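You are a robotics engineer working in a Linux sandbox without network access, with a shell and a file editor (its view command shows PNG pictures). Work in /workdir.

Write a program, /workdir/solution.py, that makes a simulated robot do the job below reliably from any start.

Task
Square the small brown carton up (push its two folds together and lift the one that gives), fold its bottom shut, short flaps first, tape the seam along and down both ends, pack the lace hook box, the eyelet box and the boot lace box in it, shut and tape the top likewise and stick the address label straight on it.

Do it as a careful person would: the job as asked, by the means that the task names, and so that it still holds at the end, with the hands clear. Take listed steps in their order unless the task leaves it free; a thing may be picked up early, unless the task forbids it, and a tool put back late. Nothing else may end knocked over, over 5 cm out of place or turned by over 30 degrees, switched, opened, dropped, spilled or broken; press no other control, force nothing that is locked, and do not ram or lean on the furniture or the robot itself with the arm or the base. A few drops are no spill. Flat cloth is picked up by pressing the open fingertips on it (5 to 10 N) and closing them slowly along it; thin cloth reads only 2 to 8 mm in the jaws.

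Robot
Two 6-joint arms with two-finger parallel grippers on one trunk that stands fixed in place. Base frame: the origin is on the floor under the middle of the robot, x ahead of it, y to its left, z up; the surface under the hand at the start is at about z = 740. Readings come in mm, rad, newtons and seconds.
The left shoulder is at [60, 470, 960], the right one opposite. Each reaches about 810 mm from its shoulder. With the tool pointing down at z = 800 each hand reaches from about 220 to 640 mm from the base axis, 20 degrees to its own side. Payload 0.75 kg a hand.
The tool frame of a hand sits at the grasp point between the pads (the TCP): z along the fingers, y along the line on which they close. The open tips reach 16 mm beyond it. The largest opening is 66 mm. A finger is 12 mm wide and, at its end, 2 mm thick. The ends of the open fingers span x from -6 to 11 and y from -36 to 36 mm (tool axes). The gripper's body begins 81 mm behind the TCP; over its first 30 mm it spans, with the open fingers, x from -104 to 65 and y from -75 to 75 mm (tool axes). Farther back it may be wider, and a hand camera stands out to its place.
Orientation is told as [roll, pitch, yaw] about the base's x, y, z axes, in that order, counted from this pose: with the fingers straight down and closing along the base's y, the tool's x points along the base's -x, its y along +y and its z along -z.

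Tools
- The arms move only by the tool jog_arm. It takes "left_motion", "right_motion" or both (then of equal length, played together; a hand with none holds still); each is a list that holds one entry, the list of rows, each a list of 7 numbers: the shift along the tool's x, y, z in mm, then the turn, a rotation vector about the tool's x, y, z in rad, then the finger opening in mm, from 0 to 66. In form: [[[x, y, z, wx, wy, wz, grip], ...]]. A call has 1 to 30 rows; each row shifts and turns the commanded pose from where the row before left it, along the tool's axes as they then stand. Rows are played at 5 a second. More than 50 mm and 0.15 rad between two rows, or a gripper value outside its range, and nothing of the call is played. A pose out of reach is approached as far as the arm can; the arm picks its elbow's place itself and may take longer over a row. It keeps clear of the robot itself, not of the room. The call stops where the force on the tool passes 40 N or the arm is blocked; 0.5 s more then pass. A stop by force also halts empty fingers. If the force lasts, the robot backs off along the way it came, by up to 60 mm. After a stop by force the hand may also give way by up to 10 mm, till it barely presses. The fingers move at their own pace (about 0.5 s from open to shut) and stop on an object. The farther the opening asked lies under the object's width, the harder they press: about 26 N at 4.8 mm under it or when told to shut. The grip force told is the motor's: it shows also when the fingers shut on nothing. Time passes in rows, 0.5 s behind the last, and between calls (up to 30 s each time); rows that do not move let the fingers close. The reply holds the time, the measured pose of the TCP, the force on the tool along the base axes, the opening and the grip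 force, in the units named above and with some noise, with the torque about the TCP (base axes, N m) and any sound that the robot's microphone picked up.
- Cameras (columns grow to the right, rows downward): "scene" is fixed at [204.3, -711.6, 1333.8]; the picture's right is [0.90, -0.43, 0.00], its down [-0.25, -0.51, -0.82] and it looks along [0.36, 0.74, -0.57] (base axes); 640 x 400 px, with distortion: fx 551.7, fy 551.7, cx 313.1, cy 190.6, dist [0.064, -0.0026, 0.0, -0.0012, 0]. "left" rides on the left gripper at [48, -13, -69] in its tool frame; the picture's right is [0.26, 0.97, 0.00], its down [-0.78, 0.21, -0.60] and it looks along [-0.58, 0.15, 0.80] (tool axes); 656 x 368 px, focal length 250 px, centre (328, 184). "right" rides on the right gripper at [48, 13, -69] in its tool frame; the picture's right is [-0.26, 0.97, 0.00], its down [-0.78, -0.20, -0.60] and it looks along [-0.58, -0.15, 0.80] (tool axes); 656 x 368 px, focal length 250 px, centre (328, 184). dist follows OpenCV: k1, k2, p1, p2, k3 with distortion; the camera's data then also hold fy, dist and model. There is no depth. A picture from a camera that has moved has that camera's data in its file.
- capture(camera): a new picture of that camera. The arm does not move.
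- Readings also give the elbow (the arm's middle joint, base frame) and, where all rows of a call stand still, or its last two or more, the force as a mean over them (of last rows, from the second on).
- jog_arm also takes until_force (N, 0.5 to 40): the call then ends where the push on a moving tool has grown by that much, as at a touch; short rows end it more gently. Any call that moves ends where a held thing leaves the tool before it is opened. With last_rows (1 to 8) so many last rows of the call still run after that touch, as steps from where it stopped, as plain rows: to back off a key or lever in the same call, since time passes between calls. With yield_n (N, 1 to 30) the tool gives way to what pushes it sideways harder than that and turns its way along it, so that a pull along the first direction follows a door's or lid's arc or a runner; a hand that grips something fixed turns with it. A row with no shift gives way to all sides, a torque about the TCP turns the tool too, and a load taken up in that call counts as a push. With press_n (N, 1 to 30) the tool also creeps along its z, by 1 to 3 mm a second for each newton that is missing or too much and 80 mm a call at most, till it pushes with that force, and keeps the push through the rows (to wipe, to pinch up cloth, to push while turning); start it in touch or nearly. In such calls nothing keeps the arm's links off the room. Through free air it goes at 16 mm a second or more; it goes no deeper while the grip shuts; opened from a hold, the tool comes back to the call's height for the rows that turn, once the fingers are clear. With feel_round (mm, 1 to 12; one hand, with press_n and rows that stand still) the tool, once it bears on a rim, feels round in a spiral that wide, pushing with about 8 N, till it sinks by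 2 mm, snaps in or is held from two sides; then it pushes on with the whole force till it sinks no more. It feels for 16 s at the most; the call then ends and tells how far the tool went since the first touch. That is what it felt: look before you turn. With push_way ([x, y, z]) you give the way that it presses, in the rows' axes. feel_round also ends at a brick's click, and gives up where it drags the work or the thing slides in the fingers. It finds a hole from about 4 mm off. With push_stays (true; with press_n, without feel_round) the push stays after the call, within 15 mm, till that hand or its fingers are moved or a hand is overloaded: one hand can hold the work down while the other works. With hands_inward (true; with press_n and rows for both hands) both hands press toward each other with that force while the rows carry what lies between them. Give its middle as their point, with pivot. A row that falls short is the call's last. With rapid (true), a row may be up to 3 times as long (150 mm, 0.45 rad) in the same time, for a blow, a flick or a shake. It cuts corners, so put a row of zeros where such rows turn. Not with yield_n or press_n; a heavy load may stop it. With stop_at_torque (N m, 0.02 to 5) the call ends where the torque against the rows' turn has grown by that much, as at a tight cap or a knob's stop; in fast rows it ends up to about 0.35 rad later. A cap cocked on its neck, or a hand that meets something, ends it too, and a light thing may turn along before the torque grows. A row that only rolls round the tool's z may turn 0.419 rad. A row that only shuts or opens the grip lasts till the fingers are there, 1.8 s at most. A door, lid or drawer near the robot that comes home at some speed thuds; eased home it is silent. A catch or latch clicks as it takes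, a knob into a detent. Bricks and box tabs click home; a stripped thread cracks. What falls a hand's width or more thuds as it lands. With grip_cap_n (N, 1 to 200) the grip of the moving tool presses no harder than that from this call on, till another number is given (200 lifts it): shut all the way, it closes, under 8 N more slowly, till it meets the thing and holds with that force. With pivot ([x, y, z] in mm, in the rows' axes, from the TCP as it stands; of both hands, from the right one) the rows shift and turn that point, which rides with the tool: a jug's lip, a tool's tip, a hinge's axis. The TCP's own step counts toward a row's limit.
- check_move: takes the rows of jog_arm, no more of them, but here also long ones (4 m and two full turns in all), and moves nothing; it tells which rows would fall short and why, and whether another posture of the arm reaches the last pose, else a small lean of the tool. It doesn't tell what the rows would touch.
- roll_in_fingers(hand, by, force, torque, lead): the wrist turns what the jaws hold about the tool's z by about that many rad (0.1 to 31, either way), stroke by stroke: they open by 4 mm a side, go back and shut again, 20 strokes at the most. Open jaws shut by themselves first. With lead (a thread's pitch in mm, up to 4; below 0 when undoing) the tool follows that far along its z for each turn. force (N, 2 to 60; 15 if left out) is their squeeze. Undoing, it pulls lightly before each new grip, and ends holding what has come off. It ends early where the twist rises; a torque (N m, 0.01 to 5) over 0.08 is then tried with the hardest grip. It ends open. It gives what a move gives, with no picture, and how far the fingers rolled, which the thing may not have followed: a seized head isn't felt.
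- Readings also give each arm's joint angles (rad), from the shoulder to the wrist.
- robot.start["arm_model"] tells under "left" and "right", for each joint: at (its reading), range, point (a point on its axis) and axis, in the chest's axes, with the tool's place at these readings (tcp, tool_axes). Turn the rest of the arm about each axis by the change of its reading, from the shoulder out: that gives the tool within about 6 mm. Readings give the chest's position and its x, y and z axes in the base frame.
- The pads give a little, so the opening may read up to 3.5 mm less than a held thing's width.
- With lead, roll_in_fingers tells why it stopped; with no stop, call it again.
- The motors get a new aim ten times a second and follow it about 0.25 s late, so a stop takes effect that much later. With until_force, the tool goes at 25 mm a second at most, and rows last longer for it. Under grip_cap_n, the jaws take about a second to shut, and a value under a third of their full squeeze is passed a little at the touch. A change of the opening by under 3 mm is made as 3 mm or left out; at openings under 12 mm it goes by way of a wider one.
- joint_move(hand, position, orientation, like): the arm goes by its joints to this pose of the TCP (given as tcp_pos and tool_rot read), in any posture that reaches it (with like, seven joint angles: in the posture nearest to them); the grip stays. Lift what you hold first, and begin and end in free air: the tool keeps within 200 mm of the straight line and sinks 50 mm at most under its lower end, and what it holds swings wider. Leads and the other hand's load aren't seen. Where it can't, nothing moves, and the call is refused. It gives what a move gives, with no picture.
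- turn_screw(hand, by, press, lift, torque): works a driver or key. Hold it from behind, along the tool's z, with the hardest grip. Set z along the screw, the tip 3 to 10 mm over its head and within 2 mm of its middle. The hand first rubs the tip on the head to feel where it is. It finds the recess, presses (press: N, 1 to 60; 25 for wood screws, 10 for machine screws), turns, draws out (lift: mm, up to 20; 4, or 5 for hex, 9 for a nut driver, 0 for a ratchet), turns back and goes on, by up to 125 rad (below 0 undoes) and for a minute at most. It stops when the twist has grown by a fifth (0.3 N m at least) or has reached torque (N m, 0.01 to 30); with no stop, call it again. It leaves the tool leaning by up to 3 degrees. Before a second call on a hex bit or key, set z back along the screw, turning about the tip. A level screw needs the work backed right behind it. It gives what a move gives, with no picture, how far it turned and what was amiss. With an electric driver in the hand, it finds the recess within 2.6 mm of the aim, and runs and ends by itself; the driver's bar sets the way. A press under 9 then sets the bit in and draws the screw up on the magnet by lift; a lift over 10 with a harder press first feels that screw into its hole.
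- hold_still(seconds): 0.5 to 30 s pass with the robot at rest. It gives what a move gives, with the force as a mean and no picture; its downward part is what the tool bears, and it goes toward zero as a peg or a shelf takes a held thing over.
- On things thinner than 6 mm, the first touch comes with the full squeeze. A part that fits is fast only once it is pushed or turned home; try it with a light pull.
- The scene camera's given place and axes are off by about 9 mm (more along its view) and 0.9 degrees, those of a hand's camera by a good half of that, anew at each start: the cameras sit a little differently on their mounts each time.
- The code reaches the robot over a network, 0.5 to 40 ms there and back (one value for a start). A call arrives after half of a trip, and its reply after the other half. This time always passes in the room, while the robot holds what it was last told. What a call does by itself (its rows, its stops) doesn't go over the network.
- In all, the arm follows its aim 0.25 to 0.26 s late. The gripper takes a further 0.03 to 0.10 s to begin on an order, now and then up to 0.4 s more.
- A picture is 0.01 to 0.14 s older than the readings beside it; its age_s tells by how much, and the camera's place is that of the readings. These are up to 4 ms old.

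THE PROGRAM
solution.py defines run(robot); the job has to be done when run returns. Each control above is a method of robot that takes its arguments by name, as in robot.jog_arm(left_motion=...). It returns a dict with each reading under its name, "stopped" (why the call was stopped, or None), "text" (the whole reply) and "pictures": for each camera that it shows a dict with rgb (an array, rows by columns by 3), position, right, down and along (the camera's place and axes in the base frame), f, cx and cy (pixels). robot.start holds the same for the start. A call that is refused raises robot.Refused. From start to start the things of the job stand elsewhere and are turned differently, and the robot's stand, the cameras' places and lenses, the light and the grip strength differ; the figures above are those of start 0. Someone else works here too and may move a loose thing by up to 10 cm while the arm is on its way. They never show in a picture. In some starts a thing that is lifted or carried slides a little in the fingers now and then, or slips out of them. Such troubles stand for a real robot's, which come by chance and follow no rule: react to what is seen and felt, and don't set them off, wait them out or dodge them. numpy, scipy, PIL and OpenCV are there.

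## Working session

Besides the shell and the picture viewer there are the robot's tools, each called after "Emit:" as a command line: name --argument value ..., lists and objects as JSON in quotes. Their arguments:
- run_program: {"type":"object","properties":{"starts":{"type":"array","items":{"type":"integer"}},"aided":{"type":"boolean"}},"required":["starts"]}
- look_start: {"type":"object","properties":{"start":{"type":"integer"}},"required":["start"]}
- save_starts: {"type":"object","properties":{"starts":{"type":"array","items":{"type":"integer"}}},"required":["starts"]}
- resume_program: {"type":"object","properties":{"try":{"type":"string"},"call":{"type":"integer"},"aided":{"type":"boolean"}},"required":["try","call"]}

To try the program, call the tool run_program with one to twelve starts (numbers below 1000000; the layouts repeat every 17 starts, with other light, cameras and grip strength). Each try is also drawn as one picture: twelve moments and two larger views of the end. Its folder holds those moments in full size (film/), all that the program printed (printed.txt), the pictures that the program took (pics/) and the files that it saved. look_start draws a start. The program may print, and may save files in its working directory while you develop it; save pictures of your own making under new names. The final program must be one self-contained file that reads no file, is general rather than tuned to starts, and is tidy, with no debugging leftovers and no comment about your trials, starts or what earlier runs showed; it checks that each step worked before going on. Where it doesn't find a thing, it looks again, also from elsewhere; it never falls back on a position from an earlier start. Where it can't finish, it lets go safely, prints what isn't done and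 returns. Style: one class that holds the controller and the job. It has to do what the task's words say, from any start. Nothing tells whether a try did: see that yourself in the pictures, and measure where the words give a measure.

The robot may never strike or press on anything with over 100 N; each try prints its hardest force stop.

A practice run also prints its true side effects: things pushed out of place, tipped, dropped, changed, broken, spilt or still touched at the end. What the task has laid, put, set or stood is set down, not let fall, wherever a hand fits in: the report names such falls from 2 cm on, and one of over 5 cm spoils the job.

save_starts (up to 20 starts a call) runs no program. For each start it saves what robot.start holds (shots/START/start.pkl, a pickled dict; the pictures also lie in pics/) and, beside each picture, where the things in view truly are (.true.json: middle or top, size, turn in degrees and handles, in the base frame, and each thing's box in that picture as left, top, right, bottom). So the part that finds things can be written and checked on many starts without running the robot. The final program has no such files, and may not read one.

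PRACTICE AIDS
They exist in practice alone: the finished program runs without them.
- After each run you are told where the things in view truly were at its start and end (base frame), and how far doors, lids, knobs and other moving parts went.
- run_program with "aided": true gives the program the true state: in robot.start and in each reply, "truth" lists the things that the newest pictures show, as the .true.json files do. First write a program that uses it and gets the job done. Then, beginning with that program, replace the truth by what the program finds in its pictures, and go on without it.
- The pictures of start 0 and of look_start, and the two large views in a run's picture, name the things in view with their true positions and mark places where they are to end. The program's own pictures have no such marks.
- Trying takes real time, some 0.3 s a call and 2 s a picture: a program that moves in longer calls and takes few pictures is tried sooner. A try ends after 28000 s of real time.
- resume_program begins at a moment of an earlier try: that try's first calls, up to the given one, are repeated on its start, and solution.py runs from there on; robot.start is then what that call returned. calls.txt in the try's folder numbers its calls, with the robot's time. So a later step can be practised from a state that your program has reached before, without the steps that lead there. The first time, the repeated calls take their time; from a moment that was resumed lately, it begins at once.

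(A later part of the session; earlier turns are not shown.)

```bash
cd /workdir && wc -l src/* && cat dev/b.sh && cat dev/j3.py dev/j4.py
```

```text
  307 src/10_head.py
  319 src/20_motion.py
  211 src/30_vision.py
  131 src/40_survey.py
  218 src/50_square.py
  292 src/60_shut.py
  155 src/70_pack.py
 1633 total
#!/bin/bash
# build a dev solution: src + harness + job file
cd /workdir; cat src/[1-8]*.py dev/harness.py "$@" > solution.py; python3 -c "import ast;ast.parse(open('solution.py').read())"
STOP = os.environ.get('X', None) or open('/workdir/tmp/stop').read().strip()
def steps(s):
    return [('survey', s.survey), ('square', s.square_up), ('stand', s.stand_up), ('short', s.start_short_flaps), ('crease1', s.crease_short_flaps), ('shift1', lambda: s.shift_carton(BOTTOM_SPOT)),
         ('tape1', s.shut_and_tape), ('turn', s.turn_over), ('shift2', lambda: s.shift_carton(TOP_SPOT))] + [
        ('pack%d' % i, partial(s.pack, n)) for i, n in enumerate(GOODS)] + [('crease2', s.crease_short_flaps), ('tape2', s.shut_and_tape), ('label', s.stick_label)]
def key(r): return '%.1f_%.0f_%.0f' % (r['time'], r['left_tcp_pos'][0] * 10, r['right_tcp_pos'][1] * 10)
def job(s):
    S = steps(s); names = [n for n, _ in S]; first = 0
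    if s.robot.start['time'] > 1:
        f = min(glob.glob('/workdir/tmp/ck/*.pkl'), key=lambda f: np.abs(np.array(os.path.basename(f).split('_')[:3], float) - np.array(key(s.robot.start).split('_'), float)) @ [1, 1, 1] - os.path.getmtime(f) * 1e-7)
        s.load(f); first = names.index(f[:-4].split('_')[-1]) + 1; s.log('LOADED', f)
    for name, fn in S[first:]:
        s.stage = name; s.log('=====', name); fn(); s.wait(0.5); s.save('/workdir/tmp/ck/' + key(s.reply) + '_' + name)
        if name == STOP: break
def gun1(s):
    s.move(5, 4, left=s.holding(-58, -2, 0, -35, 20)); s.fetch_gun()
def run1(s):
    s.watch = 0; s.start_tape(); s.finish_tape(); s.watch = 0
def look(s):
    s.return_gun(); s.park('left'); s.inspect('carton', 'right', 'left', dip=35); c = s.things['carton']
    s.peek('right', s.by_carton(0, 0), c.at[2], 75, 280); s.peek('right', s.by_carton(-LONG, 0, -25), c.at[2] + 30, 30, 230); s.park('right')
    s.peek('left', s.by_carton(LONG, 0, -25), c.at[2] + 210, 35, 230); s.park('left')
def steps(s):
    return [('gun1', None), ('run1', lambda: run1(s)), ('tape1', lambda: look(s))]
```

```bash
cd /workdir && cat src/60_shut.py
```

```text
    # ---------------------------------------------------------------------------------------------------- flaps

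    def by_carton(self, along, across, up=0):
        """A point by the standing carton: from the middle of its upper creases toward its far end, left and up."""
        carton = self.things['carton']
        x, y, yaw, corner = carton.at[:4]
        return np.r_[x, y, carton.rim + up] + along * level(yaw) + across * level(yaw + corner)

    def on_flap(self, flap, angle, radius, axes, aside=0, gap=0):
        """The pose with the fingertips on the outside of a flap (right, far, left, near) that is folded this far."""
        inward = level(self.things['carton'].at[2] + 90 + 90 * flap)
        crease = self.by_carton(*((0, -SHORT), (LONG, 0), (0, SHORT), (-LONG, 0))[flap], -CARD * (flap % 2))
        face = blend(-inward, Z, angle)
        gap += CARD + 5 * abs(axes[:, 0] @ face)
        return tip_at(crease + aside * np.cross(inward, Z) + radius * blend(Z, inward, angle) + gap * face, axes)

    def pushing(self, flap, angle, dips, roll, aside=0, gap=0):
        """The pose of a hand that folds a flap from behind; it dips more steeply as the flap goes down."""
        axes = pointing(self.things['carton'].at[2] + 90 + 90 * flap, np.interp(angle, (0, 90), dips), roll)
        return self.on_flap(flap, angle, np.interp(angle, (0, 90), (52, 47)), axes, aside, gap)

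    def face_flaps(self, pushers, opening):
        """Bring each hand behind its flap; gives for each its pose as a function of the flap's angle."""
        poses = {}
        for hand, (flap, dips, rolls, aside) in pushers.items():
            first = min(self.things['carton'].at[4 + flap], 0)

            def way(roll):
                behind = self.pushing(flap, first, dips, roll, aside, 30)
                return [shifted(behind, 40 * Z), behind] + [self.pushing(flap, a, dips, roll, aside) for a in (0, 50, 100)]

            roll = self.prepare(hand, ((roll, way(roll)) for roll in rolls), ['carton'], opening)
            poses[hand] = partial(self.pushing, flap, dips=dips, roll=roll, aside=aside)
        self.move(**{hand: poses[hand](min(self.things['carton'].at[4 + pushers[hand][0]], 0), gap=12) for hand in poses})
        self.settle(*poses)
        return poses

    def fold_both(self, poses, left, right):
        """Fold two flaps at once, each from one angle to another."""
        count = int(max(np.ptp(left), np.ptp(right)) / 5) + 2
        self.play(left=[poses['left'](a) for a in np.linspace(*left, count)],
                  right=[poses['right'](a) for a in np.linspace(*right, count)])

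    def start_short_flaps(self):
        """Fold both short flaps in at once, since one hand alone would only push the empty carton away."""
        poses = self.face_flaps({'right': (3, (35, 42), (180, 0), 0), 'left': (1, (35, 42), (0, 180), 0)}, 40)
        self.fold_both(poses, (0, 95), (0, 95))
        self.wait(3)
        self.fold_both(poses, (95, 35), (95, 35))
        self.things['carton'].at[[5, 7]] = 50
        for hand in SIDE:
            self.withdraw(hand, 70)
            self.park(hand)
        self.inspect('carton', 'right')
        if min(self.things['carton'].at[[5, 7]]) < 25:
            raise RuntimeError('a short flap still stands')

    def crease_short_flap(self, flap):
        """Fold a short flap in and squeeze it toward its wall, so far that it springs back only to level."""
        carton = self.things['carton']

        def pose(side, opening, inside, up):
            point = self.by_carton((2 - flap) * (LONG - inside + opening / 2), 20 * side, up - CARD)
            return tip_at(point, pointing(carton.at[2] + 90 * side, 83))

        ways = ((side, [pose(side, *station) for station in [(12, -34, 85), *CREASING]]) for side in (1, -1))
        side = self.prepare('right', ways, ['carton'], 12)
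        self.move(right=pose(side, *CREASING[0]))
        self.settle('right')
        for station in CREASING[1:]:
            self.arm['right'].grip = float(station[0])
            self.move(5, right=pose(side, *station))
        self.fingers('right', 19)
        squeeze = self.wait(15)['right_grasp_force']
        self.fingers('right', 66)
        self.nudge('right', 40 * Z, 6)
        self.nudge('right', 90 * Z)
        if squeeze < 1.5:
            raise RuntimeError('the fingers missed the short flap')
        carton.at[4 + flap] = 90

    def crease_short_flaps(self):
        for flap, hands in ((1, ['right']), (3, SIDE)):
            self.crease_short_flap(flap)
            self.inspect('carton', *hands)

    def holding(self, along, across, up, heading, force=0):
        """The pose of the open left fingertips on the shut long flaps."""
        axes = pointing(self.things['carton'].at[2] - 90 + heading, 35)
        return (*tip_at(self.by_carton(along, across, up), axes, FINGERTIP + 5 * X), -force * Z)

    def shut_long_flaps(self):
        """Fold the long flaps down, and leave the left hand on them with a fingertip on each."""
        carton = self.things['carton']
        poses = self.face_flaps({'right': (0, (45, 55), (180, 0), 10), 'left': (2, (38, 36), (0,), 35)}, 50)
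        self.fold_both(poses, (0, 35), (0, 35))
        if max(np.linalg.norm(self.miss(hand)) for hand in SIDE) > 13:
            self.fold_both(poses, (35, -10), (35, -10))
            raise RuntimeError('a long flap catches on a short one')
        for left, right in (((35, 20), (35, 70)), ((20, 15), (70, 100)), ((15, 98), (100, 100))):
            self.fold_both(poses, left, right)
        self.move(8, left=self.holding(-55, 14, 0, -30))
        self.move(5, left=self.holding(-58, -2, 0, -35))
        self.move(5, 4, left=self.holding(-58, -2, 0, -35, 20))
        carton.at[4:8] = 90
        self.withdraw('right', 100)
        views = [self.peek('right', self.by_carton(0, 0, -40), carton.at[2] + 45, 45, 330), self.snap('scene')]
        if not self.recognise('carton', views, carton.at) or min(carton.at[[4, 6]]) < 75:
            raise RuntimeError('the long flaps are not held shut')

    # --------------------------------------------------------------------------------------------------- taping

    def place_of(self, name):
        at = self.things[name].at
        return np.r_[at[:2], at[3]], yawed(at[2])

    def take_up(self, hand, name, grip, weight=0):
        """Note that the hand now holds a thing; grip is the tool's pose in the thing's axes."""
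        arm = self.arm[hand]
        arm.held, arm.grasp = (name, self.things.pop(name)), grip
        thing = arm.held[1]
        points = (dots((thing.bulk or thing.shape)(np.zeros(4))) - grip[0]) @ grip[1]
        points = points[np.linalg.norm(points, axis=1) > 30]
        arm.spheres = np.c_[points, np.full(len(points), 3)][::len(points) // 150 + 1]
        arm.loads = [((GUN_ROLL - grip[0]) @ grip[1], weight * Z)]

    def put_down(self, hand):
        """Note that the hand holds its thing no longer; gives the thing."""
        arm = self.arm[hand]
        (name, thing), arm.held = arm.held, None
        arm.spheres, arm.loads, arm.tip = np.zeros((0, 4)), [], FINGERTIP
        self.things[name] = thing
        return thing

    def gun_way(self, dip):
        """How the right hand takes the lying gun: so that the handle's end comes to bear under the gripper's body."""
        place = self.place_of('tape gun')
        return [absolute(place, (GUN_GRIP + off, pointing(0, dip))) for off in ([-30, 0, 75], [-18, 0, 10], 0, 90 * Z)]

    def fetch_gun(self):
        arm = self.arm['right']
        _, near, grasp, above = self.reach_for('right', 'tape gun', self.gun_way, [(35,)], 54)
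        self.move(right=near)
        self.settle('right')
        self.move(10, right=grasp)
        self.settle('right')
        if not 16 < self.fingers('right', 0) < 28:
            raise RuntimeError("the fingers missed the gun's handle")
        self.take_up('right', 'tape gun', (GUN_GRIP, pointing(0, 35 - GUN_DROOP)), GUN_WEIGHT)
        arm.tip = (GUN_ROLLER - GUN_GRIP) @ arm.grasp[1]
        self.move(12, right=above)

    def rolling(self, along, up, pitch, push=0, press=0):
        """The pose that has the gun's roller at this place on the seam's line, with the gun's nose down by pitch."""
        yaw = self.things['carton'].at[2]
        axes = yawed(yaw) @ spin(1, np.radians(pitch)) @ np.c_[X, Z, -Y]
        origin = self.by_carton(along, 0, CARD + up) - axes @ GUN_ROLLER
        return (*absolute((origin, axes), self.arm['right'].grasp), push * level(yaw) - press * Z)

    def far_way(self, pitch):
        """The gun's way from behind the carton up its far wall and onto the top."""
        stations = (WALL + 30, 10, 72), (WALL + 12, -56, pitch), (WALL - 18, -12, pitch + 2), (WALL - 12, 12, 75)
        return [self.rolling(*station)[:2] for station in stations]

    def near_way(self, pitch):
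        """The gun's way along the top, down the near wall and away."""
        stations = ((62, 12, 62), (-85, 12, pitch + 4), (-WALL - 3, 10, pitch), (-WALL - 3, -54, pitch), (-WALL, -55, 52),
                    (-WALL - 20, -55, 52), (-WALL - 20, 40, 52))
        return [self.rolling(*station)[:2] for station in stations]

    def roll(self, *stations, step=6):
        for station in stations:
            self.move(step, 3, right=self.rolling(*station))

    def start_tape(self):
        """Press the roller on the far wall till the tape is heard to take, and roll it up and onto the top."""
        carton, along = self.things['carton'], level(self.things['carton'].at[2])
        ways = (((far, near), self.far_way(far) + self.near_way(near)) for near in NEAR_PITCHES for far in FAR_PITCHES)
        pitch, _ = self.prepare('right', ways, ['carton', 'left'])
        self.move(12, right=self.rolling(WALL + 12, -56, pitch))
        self.settle('right')
        self.heard, width = '', self.width('right')
        for depth in range(0, 43, 3):
            self.move(3, 2, right=self.rolling(WALL - depth, -56, pitch + 1 + depth / 5))
            if 'rip' in self.heard:
                break
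        else:
            raise RuntimeError('the tape did not stick')
        self.roll((WALL - depth, -12, pitch + depth / 5 - 2))
        # The load twists the gun in the fingers, which pries them open a little.
        twist = 3.7 + 18 * max(0, self.width('right') - width)
        carton.at[:2] += (self.miss('right') @ along + twist - depth) * along[:2]
        for up in range(4, 36, 4):
            self.roll((WALL - 14, up, 76), step=4)
            if up >= 8 and self.miss('right') @ along < 5:
                break
        self.roll((90, max(up, 12), 70), (84, 12, 67, 0, 6), (62, 12, 62, 0, 13), step=4)
        if self.miss('right')[2] < -13:
            raise RuntimeError('the roller did not get onto the top')

    def finish_tape(self):
        """With the left hand moved aside, roll the tape along the seam and down the near wall, and cut it there."""
        for station in ((-64, 0, 14, -35), (-68, 68, 19, -35), (-40, 70, 25, 0), (0, 55, 20, 0)):
            self.move(12, left=self.holding(*station))
        self.move(6, left=self.holding(0, 55, 0, 0, 18))
        ways = ((pitch, self.near_way(pitch)) for pitch in NEAR_PITCHES)
        pitch = self.choose('right', ways, ['carton', 'left'], enough=6).choice
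        self.roll((-20, 12, 55, 0, 13), (-85, 12, pitch + 4, 0, 13), step=8)
        self.roll((-LONG, 10, pitch + 2, 0, 3), (-WALL - 1, 7, pitch), (-WALL - 3, -8, pitch), step=4)
        self.roll((-WALL, -14, pitch, 9), (-WALL, -52, pitch, 9))
        for tipped in (51, 58, 66):
            if 'snap' not in self.heard:
                self.roll((-WALL, -55, tipped, 8), step=5)
        cut = 'snap' in self.heard
        self.roll((-WALL - 20, -55, 52), (-WALL - 20, 40, 52), step=12)
        self.move(6, left=self.holding(0, 55, 12, 0))
        self.withdraw('left')
        if not cut:
            raise RuntimeError('the tape was not cut')

    def return_gun(self):
        """Lay the gun down where it was taken from."""
        arm = self.arm['right']
        at = arm.held[1].at
        rest = absolute((np.r_[at[:2], at[3]], yawed(at[2])), arm.grasp)
        self.prepare('right', [(None, [shifted(rest, 90 * Z), shifted(rest, 15 * Z)])], ['table'])
        self.set_down('right', rest, 24)
        self.put_down('right')
        self.fingers('right', 54)
        self.move(10, right=shifted(rest, yawed(at[2]) @ [-18, 0, 10]))
        self.move(right=shifted(rest, yawed(at[2]) @ [-30, 0, 85]))

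    def shut_and_tape(self):
        carton = self.things['carton']
        if min(carton.at[[5, 7]]) < 75:
            self.crease_short_flaps()
        self.inspect('tape gun', 'right', dip=70, distance=330)
        self.shut_long_flaps()
        self.fetch_gun()
        self.start_tape()
        self.finish_tape()
        self.return_gun()
        self.park('left')
        self.inspect('carton', 'right', 'left', dip=35)
        if min(carton.at[[4, 6]]) < 75:
            raise RuntimeError('the tape does not keep the flaps shut')

    # ---------------------------------------------------------------------------------------------- turning over

    def clamping(self, hand, spot, part, lift, gap=0, force=0):
        """The pose of a hand on its long wall, when this part of the carton's half turn to the spot is done."""
        at = self.things['carton'].at
        yaw = at[2] + (spot[2] - at[2]) * part - 12 * np.sin(np.pi * part)
        inward = level(yaw + 90 * SIDE[hand])
        turned = turn(180 * part * level(yaw - 90))
        low = (brick((-LONG - CARD, 0, -FLAP - 36), (LONG + CARD, 0, 68.5)) @ (turned @ yawed(yaw)).T)[:, 2].min()
        middle = np.r_[at[:2] + (spot[:2] - at[:2]) * part, TABLE - low + lift]
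        if hand == 'left':
            axes = pointing(yaw - 90, 10)
        else:
            axes = frame(blend(inward, -turned[:, 2], 10 - 20 * part), turned[:, 2])
        return (*tip_at(middle - inward * (SHORT + CARD + gap + 5 * abs(axes[:, 0] @ inward)), axes), force * inward)

    def turning_way(self, hand, spot):
        beside = self.clamping(hand, spot, 0, 0, 25)
        turning = [self.clamping(hand, spot, part, 22) for part in np.linspace(0, 1, 9)]
        return [shifted(beside, 60 * Z), beside, *turning, self.clamping(hand, spot, 1, 0, 20)]

    def turn_over(self):
        """Clamp the carton between both hands and turn it end over end; the shut left fingers are its pivot."""
        ways = [(hand, opening, partial(self.turning_way, hand)) for hand, opening in (('right', 56), ('left', 0))]
        spot = self.free_spot(TURNED_SPOT, upright_carton, *ways)

        def both(*where):
            return {hand: self.clamping(hand, spot, *where) for hand in SIDE}

        for hand, opening, way in ways:
            self.prepare(hand, [(None, way(spot))], ['carton'], opening)
        self.move(**both(0, 0, 25))
        self.settle(*SIDE)
        self.move(8, **both(0, 0, 1))
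        self.move(8, 4, **both(0, 0, 0, 18))
        self.move(5, **both(0, 22, 0, 18))
        self.play(**{hand: [self.clamping(hand, spot, t, 22, 0, 18) for t in np.linspace(0, 1, 46)] for hand in SIDE})
        self.move(4, **both(1, -1, 0, 18))
        self.move(4, 3, **both(1, -1))
        self.move(10, **both(1, 0, 20))
        self.stands(upright_carton, spot, TABLE + CARD + 2 * HIGH - 1)
        for hand in SIDE:
            self.nudge(hand, 130 * Z)
        self.inspect('carton', 'right', 'left')
```

```bash
cd /workdir && cat src/10_head.py
```

```text
"""Square up, shut, tape, fill and label the small brown carton.

Lengths are in mm and forces in N. Joint angles are in rad, all other angles in degrees. A pose is a tuple
(position, axes) or (position, axes, force that the tool is to exert), in the base frame.
"""
from contextlib import suppress
from functools import partial
from itertools import product
from types import SimpleNamespace as Record

import cv2
import numpy as np
from scipy.ndimage import map_coordinates
from scipy.optimize import least_squares
from scipy.spatial.transform import Rotation

X, Y, Z = np.eye(3)
TABLE = 740.0

# The arms: shoulder, upper arm, forearm and hand, with six joints each.
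SIDE = {'left': -1, 'right': 1}
UPPER_ARM, ELBOW_OFFSET, FOREARM, HAND = np.hypot(300, 60), np.arctan2(60, 300), 300.0, 200.0
JOINT_LOW = np.array([-3.054, -1.815, 0.035, -3.054, -1.8326, -3.054])
JOINT_HIGH = np.array([3.054, 1.2217, 3.1067, 3.054, 2.199, 3.054])
JOINT_STEP = np.array([0.08, 0.08, 0.08, 0.13, 0.13, 0.14])
STIFFNESS = np.array([280, 240, 350, 55, 120, 14.0])  # N m per rad
FRICTION = np.array([3.3, 9, 8, 4.4, 5, 3.4]) / 1000  # rad by which a moving joint trails
SAG = np.array([0, 2.8, 1.4, 8, 2.5, 0]) / 1000  # rad per N m of the arm's own weight
DOWN = np.diag([-1.0, 1, -1])
FINGERTIP = np.array([3, 0, 17.0])

# Spheres (x, y, z, radius) in tool axes that cover a finger and the rest of the hand.
FINGER_SPHERES = np.array([[3, 2, 12, 6], [2, 4, 0, 9], [1, 6, -15, 13], [0, 6, -32, 19], [0, 6, -52, 25]], float)
HAND_SPHERES = np.array([[0, y, -85, 21] for y in (-58, -30, 0, 30, 58)] + [
    [54, 12, -82, 16], [54, -12, -82, 16], [32, 0, -98, 19], [-55, 0, -118, 25], [-92, 8, -119, 29],
    [-92, -8, -119, 29], [-10, 0, -120, 35], [-10, 0, -157, 35]], float)

# Places (middle, half size) that the arms keep out of: table, own base and mast, leaflet and wall.
ROOM = [((400, 0, TABLE - 200), (900, 1500, 200)), ((-40, 0, 650), (200, 900, 192)), ((-200, 0, 1200), (220, 200, 600)),
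        ((820, -190, 900), (200, 230, 200)), ((920, 0, 1000), (200, 1500, 600))]

# Colours as (log red/green, log blue/green), counted from those of the green mat.
COLOURS = {'mat': [(0, 0)], 'card': [(0.42, -0.175)], 'white': [(0.21, 0.16)], 'red': [(1.15, 0.03)],
           'amber': [(0.54, -0.45), (0.66, -0.75)], 'yellow': [(0.44, -1.15), (0.42, -0.75)], 'green': [(-0.32, -0.36)],
           'blue': [(-0.12, 0.58)], 'cloth': [(0.85, -0.3)]}

# The carton's half length, half width and half height between its creases, its flaps and its card.
LONG, SHORT, HIGH, FLAP, CARD = 100.0, 70.0, 50.5, 70.0, 3.5
GOODS = {'lace hook box': ('blue', (80, 50, 35)), 'eyelet box': ('yellow', (70, 50, 32)),
         'boot lace box': ('green', (115, 44, 30))}
# Where the carton is best worked on (x, y, yaw), and how far it may be placed off that.
FOLDING_SPOT, BOTTOM_SPOT, TURNED_SPOT, TOP_SPOT = (350, -185, 92), (366, -183, 34), (368, -185, 25), (362, -180, 52)
SHIFTS = sorted(product(range(-150, 151, 15), repeat=2), key=lambda shift: np.hypot(*shift))
BOARD, LABEL, FEEDER = (140, 250, 9), (114, 76, 0.4), (118, 120, 75)

# Where the goods go in the carton (see by_carton), their lean on the way in, and the grasp's dip and offset.
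STOWAGE = {'lace hook box': Record(along=-32, across=17, depth=94.5, lean=10, grasp=(66, 20)),
           'eyelet box': Record(along=33, across=19, depth=94.5, lean=-10, grasp=(66, 18)),
           'boot lace box': Record(along=0, across=0, depth=60.5, lean=0, grasp=(76, 22))}
LABEL_GRASPS = list(product((40, 30, 48), (20, 28), (90, -90)))

# How a short flap is creased: the opening, and the leading fingertip's place inside and above the flap's crease.
CREASING = [(12, -34, 53), (21, 4, 56), (36, 26, 49), (51, 42, 35), (66, 52, 17), (66, 53, -31)]

# Ways to set the hands at the lying carton, in order of liking.
STOPS = list(product((0, 15, -15, 30, -30, 45, -45), (46, 54), (90, -90)))
ROLLS = [(90,), (-90,)]
RAISINGS = [(heading, dip, early) for heading, dip in product((0, 20, -20, 35), (12, 20, 27)) for early in (0.3, 0.8)]

# The tape gun in its own axes: x from handle to nose, z along the axle of the roll.
GUN_ROLL, GUN_ROLLER, GUN_GRIP = np.array([33.5, 7, 0]), np.array([141.5, -50.5, 0]), np.array([-71, -17.5, -3])
GUN_WEIGHT, GUN_DROOP = 4.9, 5.5
FAR_PITCHES, NEAR_PITCHES = (84, 82, 80, 78), (42, 45, 47)
WALL = LONG + CARD + 12  # from the carton's middle to the roller's axle, with the roller on an end wall


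# ---------------------------------------------------------------------------------------------------- geometry

def unit(v):
    return np.asarray(v, float) / np.linalg.norm(v)


def level(azimuth):
    """The level direction at this angle from x."""
    return np.array([np.cos(np.radians(azimuth)), np.sin(np.radians(azimuth)), 0])


def bearing(v):
    return np.degrees(np.arctan2(v[1], v[0]))


def wrap(angle, period=360):
    return (angle + period / 2) % period - period / 2


def blend(a, b, angle):
    """The direction a, turned by the angle toward b."""
    return a * np.cos(np.radians(angle)) + b * np.sin(np.radians(angle))


def spin(axis, rad):
    """Rotations about base axis 0, 1 or 2, for one angle or an array of them."""
    i, j = (axis + 1) % 3, (axis + 2) % 3
    m = np.zeros(np.shape(rad) + (3, 3))
    m[..., axis, axis] = 1
    m[..., i, i] = m[..., j, j] = np.cos(rad)
    m[..., j, i], m[..., i, j] = np.sin(rad), -np.sin(rad)
    return m


def turn(vector):
    """The rotation with this rotation vector."""
    return Rotation.from_rotvec(np.radians(vector)).as_matrix()


def yawed(angle):
    return spin(2, np.radians(angle))


def rotvec(axes):
    return Rotation.from_matrix(axes).as_rotvec()


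def frame(z, x):
    """Tool axes with this z, and with x as near to the given direction as can be."""
    y = unit(np.cross(z, x))
    return np.c_[np.cross(y, unit(z)), y, unit(z)]


def pointing(azimuth, dip, roll=0):
    """Tool axes that point this way and this far under level; at roll 0 the hand's camera is underneath."""
    return yawed(azimuth) @ spin(1, np.radians(dip - 90)) @ DOWN @ yawed(roll)


def tip_at(point, axes, tip=FINGERTIP):
    """The pose that puts a point of the tool at a point of the room."""
    return point - axes @ tip, axes


def shifted(pose, by):
    return (pose[0] + by, *pose[1:])


def relative(place, pose):
    """A pose, told in the axes of a place."""
    return place[1].T @ (pose[0] - place[0]), place[1].T @ pose[1]


def absolute(place, pose):
    """A pose that is told in the axes of a place, told in the base frame."""
    return place[0] + place[1] @ pose[0], place[1] @ pose[1]


def between(a, b, step=25, twist=7):
    """Poses on the straight way from a to b, without a."""
    w = rotvec(b[1] @ a[1].T)
    n = int(max(np.linalg.norm(b[0] - a[0]) / step, np.degrees(np.linalg.norm(w)) / twist)) + 1
    return divide(a, b, n)


def divide(a, b, n):
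    t = np.arange(1, n + 1)[:, None] / n
    return list(zip(a[0] + (b[0] - a[0]) * t, Rotation.from_rotvec(rotvec(b[1] @ a[1].T) * t).as_matrix() @ a[1]))


# -------------------------------------------------------------------------------------------------- kinematics

def other(hand):
    return 'left' if hand == 'right' else 'right'


def shoulder(hand):
    return np.array([60, -470.0 * SIDE[hand], 960])


def chain(hand, q):
    """Where the links are at joint angles q (one set or many)."""
    s, q = SIDE[hand], np.asarray(q).T
    waist = spin(2, s * q[0])
    fore = waist @ spin(1, q[1] + q[2])
    rolled = fore @ spin(2, s * q[3])
    axes = rolled @ spin(1, q[4]) @ spin(2, s * q[5])
    elbow = shoulder(hand) + UPPER_ARM * (waist @ spin(1, q[1] + ELBOW_OFFSET))[..., 2]
    wrist = elbow + FOREARM * fore[..., 2]
    hinges = [s * waist[..., 2], waist[..., 1], waist[..., 1], s * fore[..., 2], rolled[..., 1], s * axes[..., 2]]
    return Record(tcp=wrist + HAND * axes[..., 2], axes=axes, elbow=elbow, wrist=wrist, hinges=np.array(hinges))


def forward(hand, q):
    links = chain(hand, q)
    return links.tcp, links.axes


def jacobian(hand, q, point=None):
    """How each joint shifts a point that rides on the tool, and turns the tool."""
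    links = chain(hand, q)
    pivots = np.array([shoulder(hand)] * 2 + [links.elbow] + [links.wrist] * 3)
    return np.c_[np.cross(links.hinges, (links.tcp if point is None else point) - pivots), links.hinges].T


def inverse(hand, poses, bend):
    """Joint angles along the poses, with the wrist bent to this side (1 or -1); NaN where they are too far."""
    s, axes = SIDE[hand], np.array([pose[1] for pose in poses])
    d = np.array([pose[0] for pose in poses]) - HAND * axes[..., 2] - shoulder(hand)
    cosine = ((d ** 2).sum(1) - UPPER_ARM ** 2 - FOREARM ** 2) / (2 * UPPER_ARM * FOREARM)
    elbow = np.arccos(np.where(np.abs(cosine) <= 1, cosine, np.nan))
    waist = np.arctan2(d[:, 1], d[:, 0])
    upper = (np.arctan2(np.hypot(d[:, 0], d[:, 1]), d[:, 2])
             - np.arctan2(FOREARM * np.sin(elbow), UPPER_ARM + FOREARM * np.cos(elbow)))
    m = (spin(2, waist) @ spin(1, upper + elbow)).transpose(0, 2, 1) @ axes
    first = np.unwrap(np.arctan2(bend * m[:, 1, 2], bend * m[:, 0, 2]))
    last = np.unwrap(np.arctan2(bend * m[:, 2, 1], -bend * m[:, 2, 0]))
    return np.c_[s * waist, upper - ELBOW_OFFSET, elbow + ELBOW_OFFSET, s * first,
                 bend * np.arccos(np.clip(m[:, 2, 2], -1, 1)), s * last]


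def joint_line(a, b):
    """Small joint steps from a to b."""
    return np.linspace(a, b, int(np.abs((b - a) / JOINT_STEP).max()) + 2)[1:]


def give(hand, q, sense, loads):
    """How far beyond q to aim the soft joints, for friction in this sense, weight, and loads (point, force)."""
    links = chain(hand, q)

    def torque(point, force):
        return jacobian(hand, q, point)[:3].T @ force / 1000

    weight = torque(links.wrist + links.axes @ [-15, 0, 90], 9 * Z)
    weight[:3] += torque((links.elbow + links.wrist) / 2, 9 * Z)[:3]
    weight[:2] += torque((links.elbow + shoulder(hand)) / 2, 8 * Z)[:2]
    friction = FRICTION + [0, 0.0013 * abs(weight[1]), 0, 0, 0, 0]
    load = sum(torque(links.tcp + links.axes @ point, force) for point, force in loads)
    return sense * friction + weight * SAG + load / STIFFNESS


# ------------------------------------------------------------------------- shapes: lists of convex sets of points

CORNERS = np.array(list(product((0, 1), repeat=3)), float)


def brick(low, high):
    return low + CORNERS * np.subtract(high, low)


def block(size, shift=0):
    """A box that stands on the origin, or this far along x from it."""
    return brick((shift - size[0] / 2, -size[1] / 2, 0), (shift + size[0] / 2, size[1] / 2, size[2]))


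def drum(middle, radius, low, high):
    return np.array([middle + radius * level(a) + Z * z for a in range(0, 360, 15) for z in (low, high)])


def placed(parts, origin, axes):
    return [origin + part @ axes.T for part in parts]


def dots(parts):
    """Points spread over the edges and faces of the parts."""
    points = np.vstack([(part[:, None] * t + part * (1 - t)).reshape(-1, 3) for part in parts for t in (0.25, 0.5)])
    return points[np.unique(np.round(points / 12) @ [1e6, 1e3, 1], return_index=True)[1]]


def gaps(points, boxes):
    """The distance from each point to the nearest box (middles, half sizes, axes); below 0 inside one."""
    middles, halves, axes = boxes
    beyond = np.abs(points[..., None, :, :] @ axes - middles[:, None] @ axes) - halves[:, None]
    return (np.linalg.norm(np.maximum(beyond, 0), axis=-1) + np.minimum(beyond.max(-1), 0)).min(-2)


def tube(skew, upper, lower):
    """The carton about its middle, long sides along x; flaps are listed from the -y side, anticlockwise."""
    corners = [X * LONG * a + level(skew) * SHORT * b for a, b in ((-1, -1), (1, -1), (1, 1), (-1, 1), (-1, -1))]
    parts = []
    for i, (a, b) in enumerate(zip(corners, corners[1:])):
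        along, high = unit(b - a), HIGH - CARD * (i % 2)
        out = np.cross(along, Z)
        parts.append(a - Z * high + CORNERS @ [b - a, out * CARD, Z * 2 * high])
        for up, angle in ((Z, upper[i]), (-Z, lower[i])):
            edges = [b - a - 3 * along, blend(up, -out, angle) * FLAP, blend(out, up, angle) * CARD]
            parts.append(a + 1.5 * along + up * high + CORNERS @ edges)
    return parts


def lying_carton(at):
    """at: x, y and yaw of the wall on the table, and the angle to which the carton is open."""
    middle = np.r_[at[:2], TABLE + CARD] + blend(level(at[2]), Z, at[3]) * SHORT
    return placed(tube(at[3], [0] * 4, [0] * 4), middle, yawed(at[2]) @ np.c_[X, Z, -Y])


def upturned_carton(at):
    """at: x, y, yaw, the angle of the corners, and the angles of the four flaps on top; it stands on the others."""
    return placed(tube(at[3], at[4:8], [0] * 4), np.r_[at[:2], TABLE + FLAP + HIGH], yawed(at[2]))


def upright_carton(at):
    return placed(tube(at[3], at[4:8], [90] * 4), np.r_[at[:2], TABLE + CARD + HIGH - 1], yawed(at[2]))


def resting(parts):
    """The shape of a rigid thing that stands level; at: x, y, yaw, z."""
    return lambda at: placed(parts, np.r_[at[:2], at[3]], yawed(at[2]))


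GUN_BODY = [brick((-153.5, -27.5, -16), (-26, -10, 14)), drum(GUN_ROLL, 52.5, -24, 24),
            brick((-40, -63, -29), (153, 0, 27))]
```

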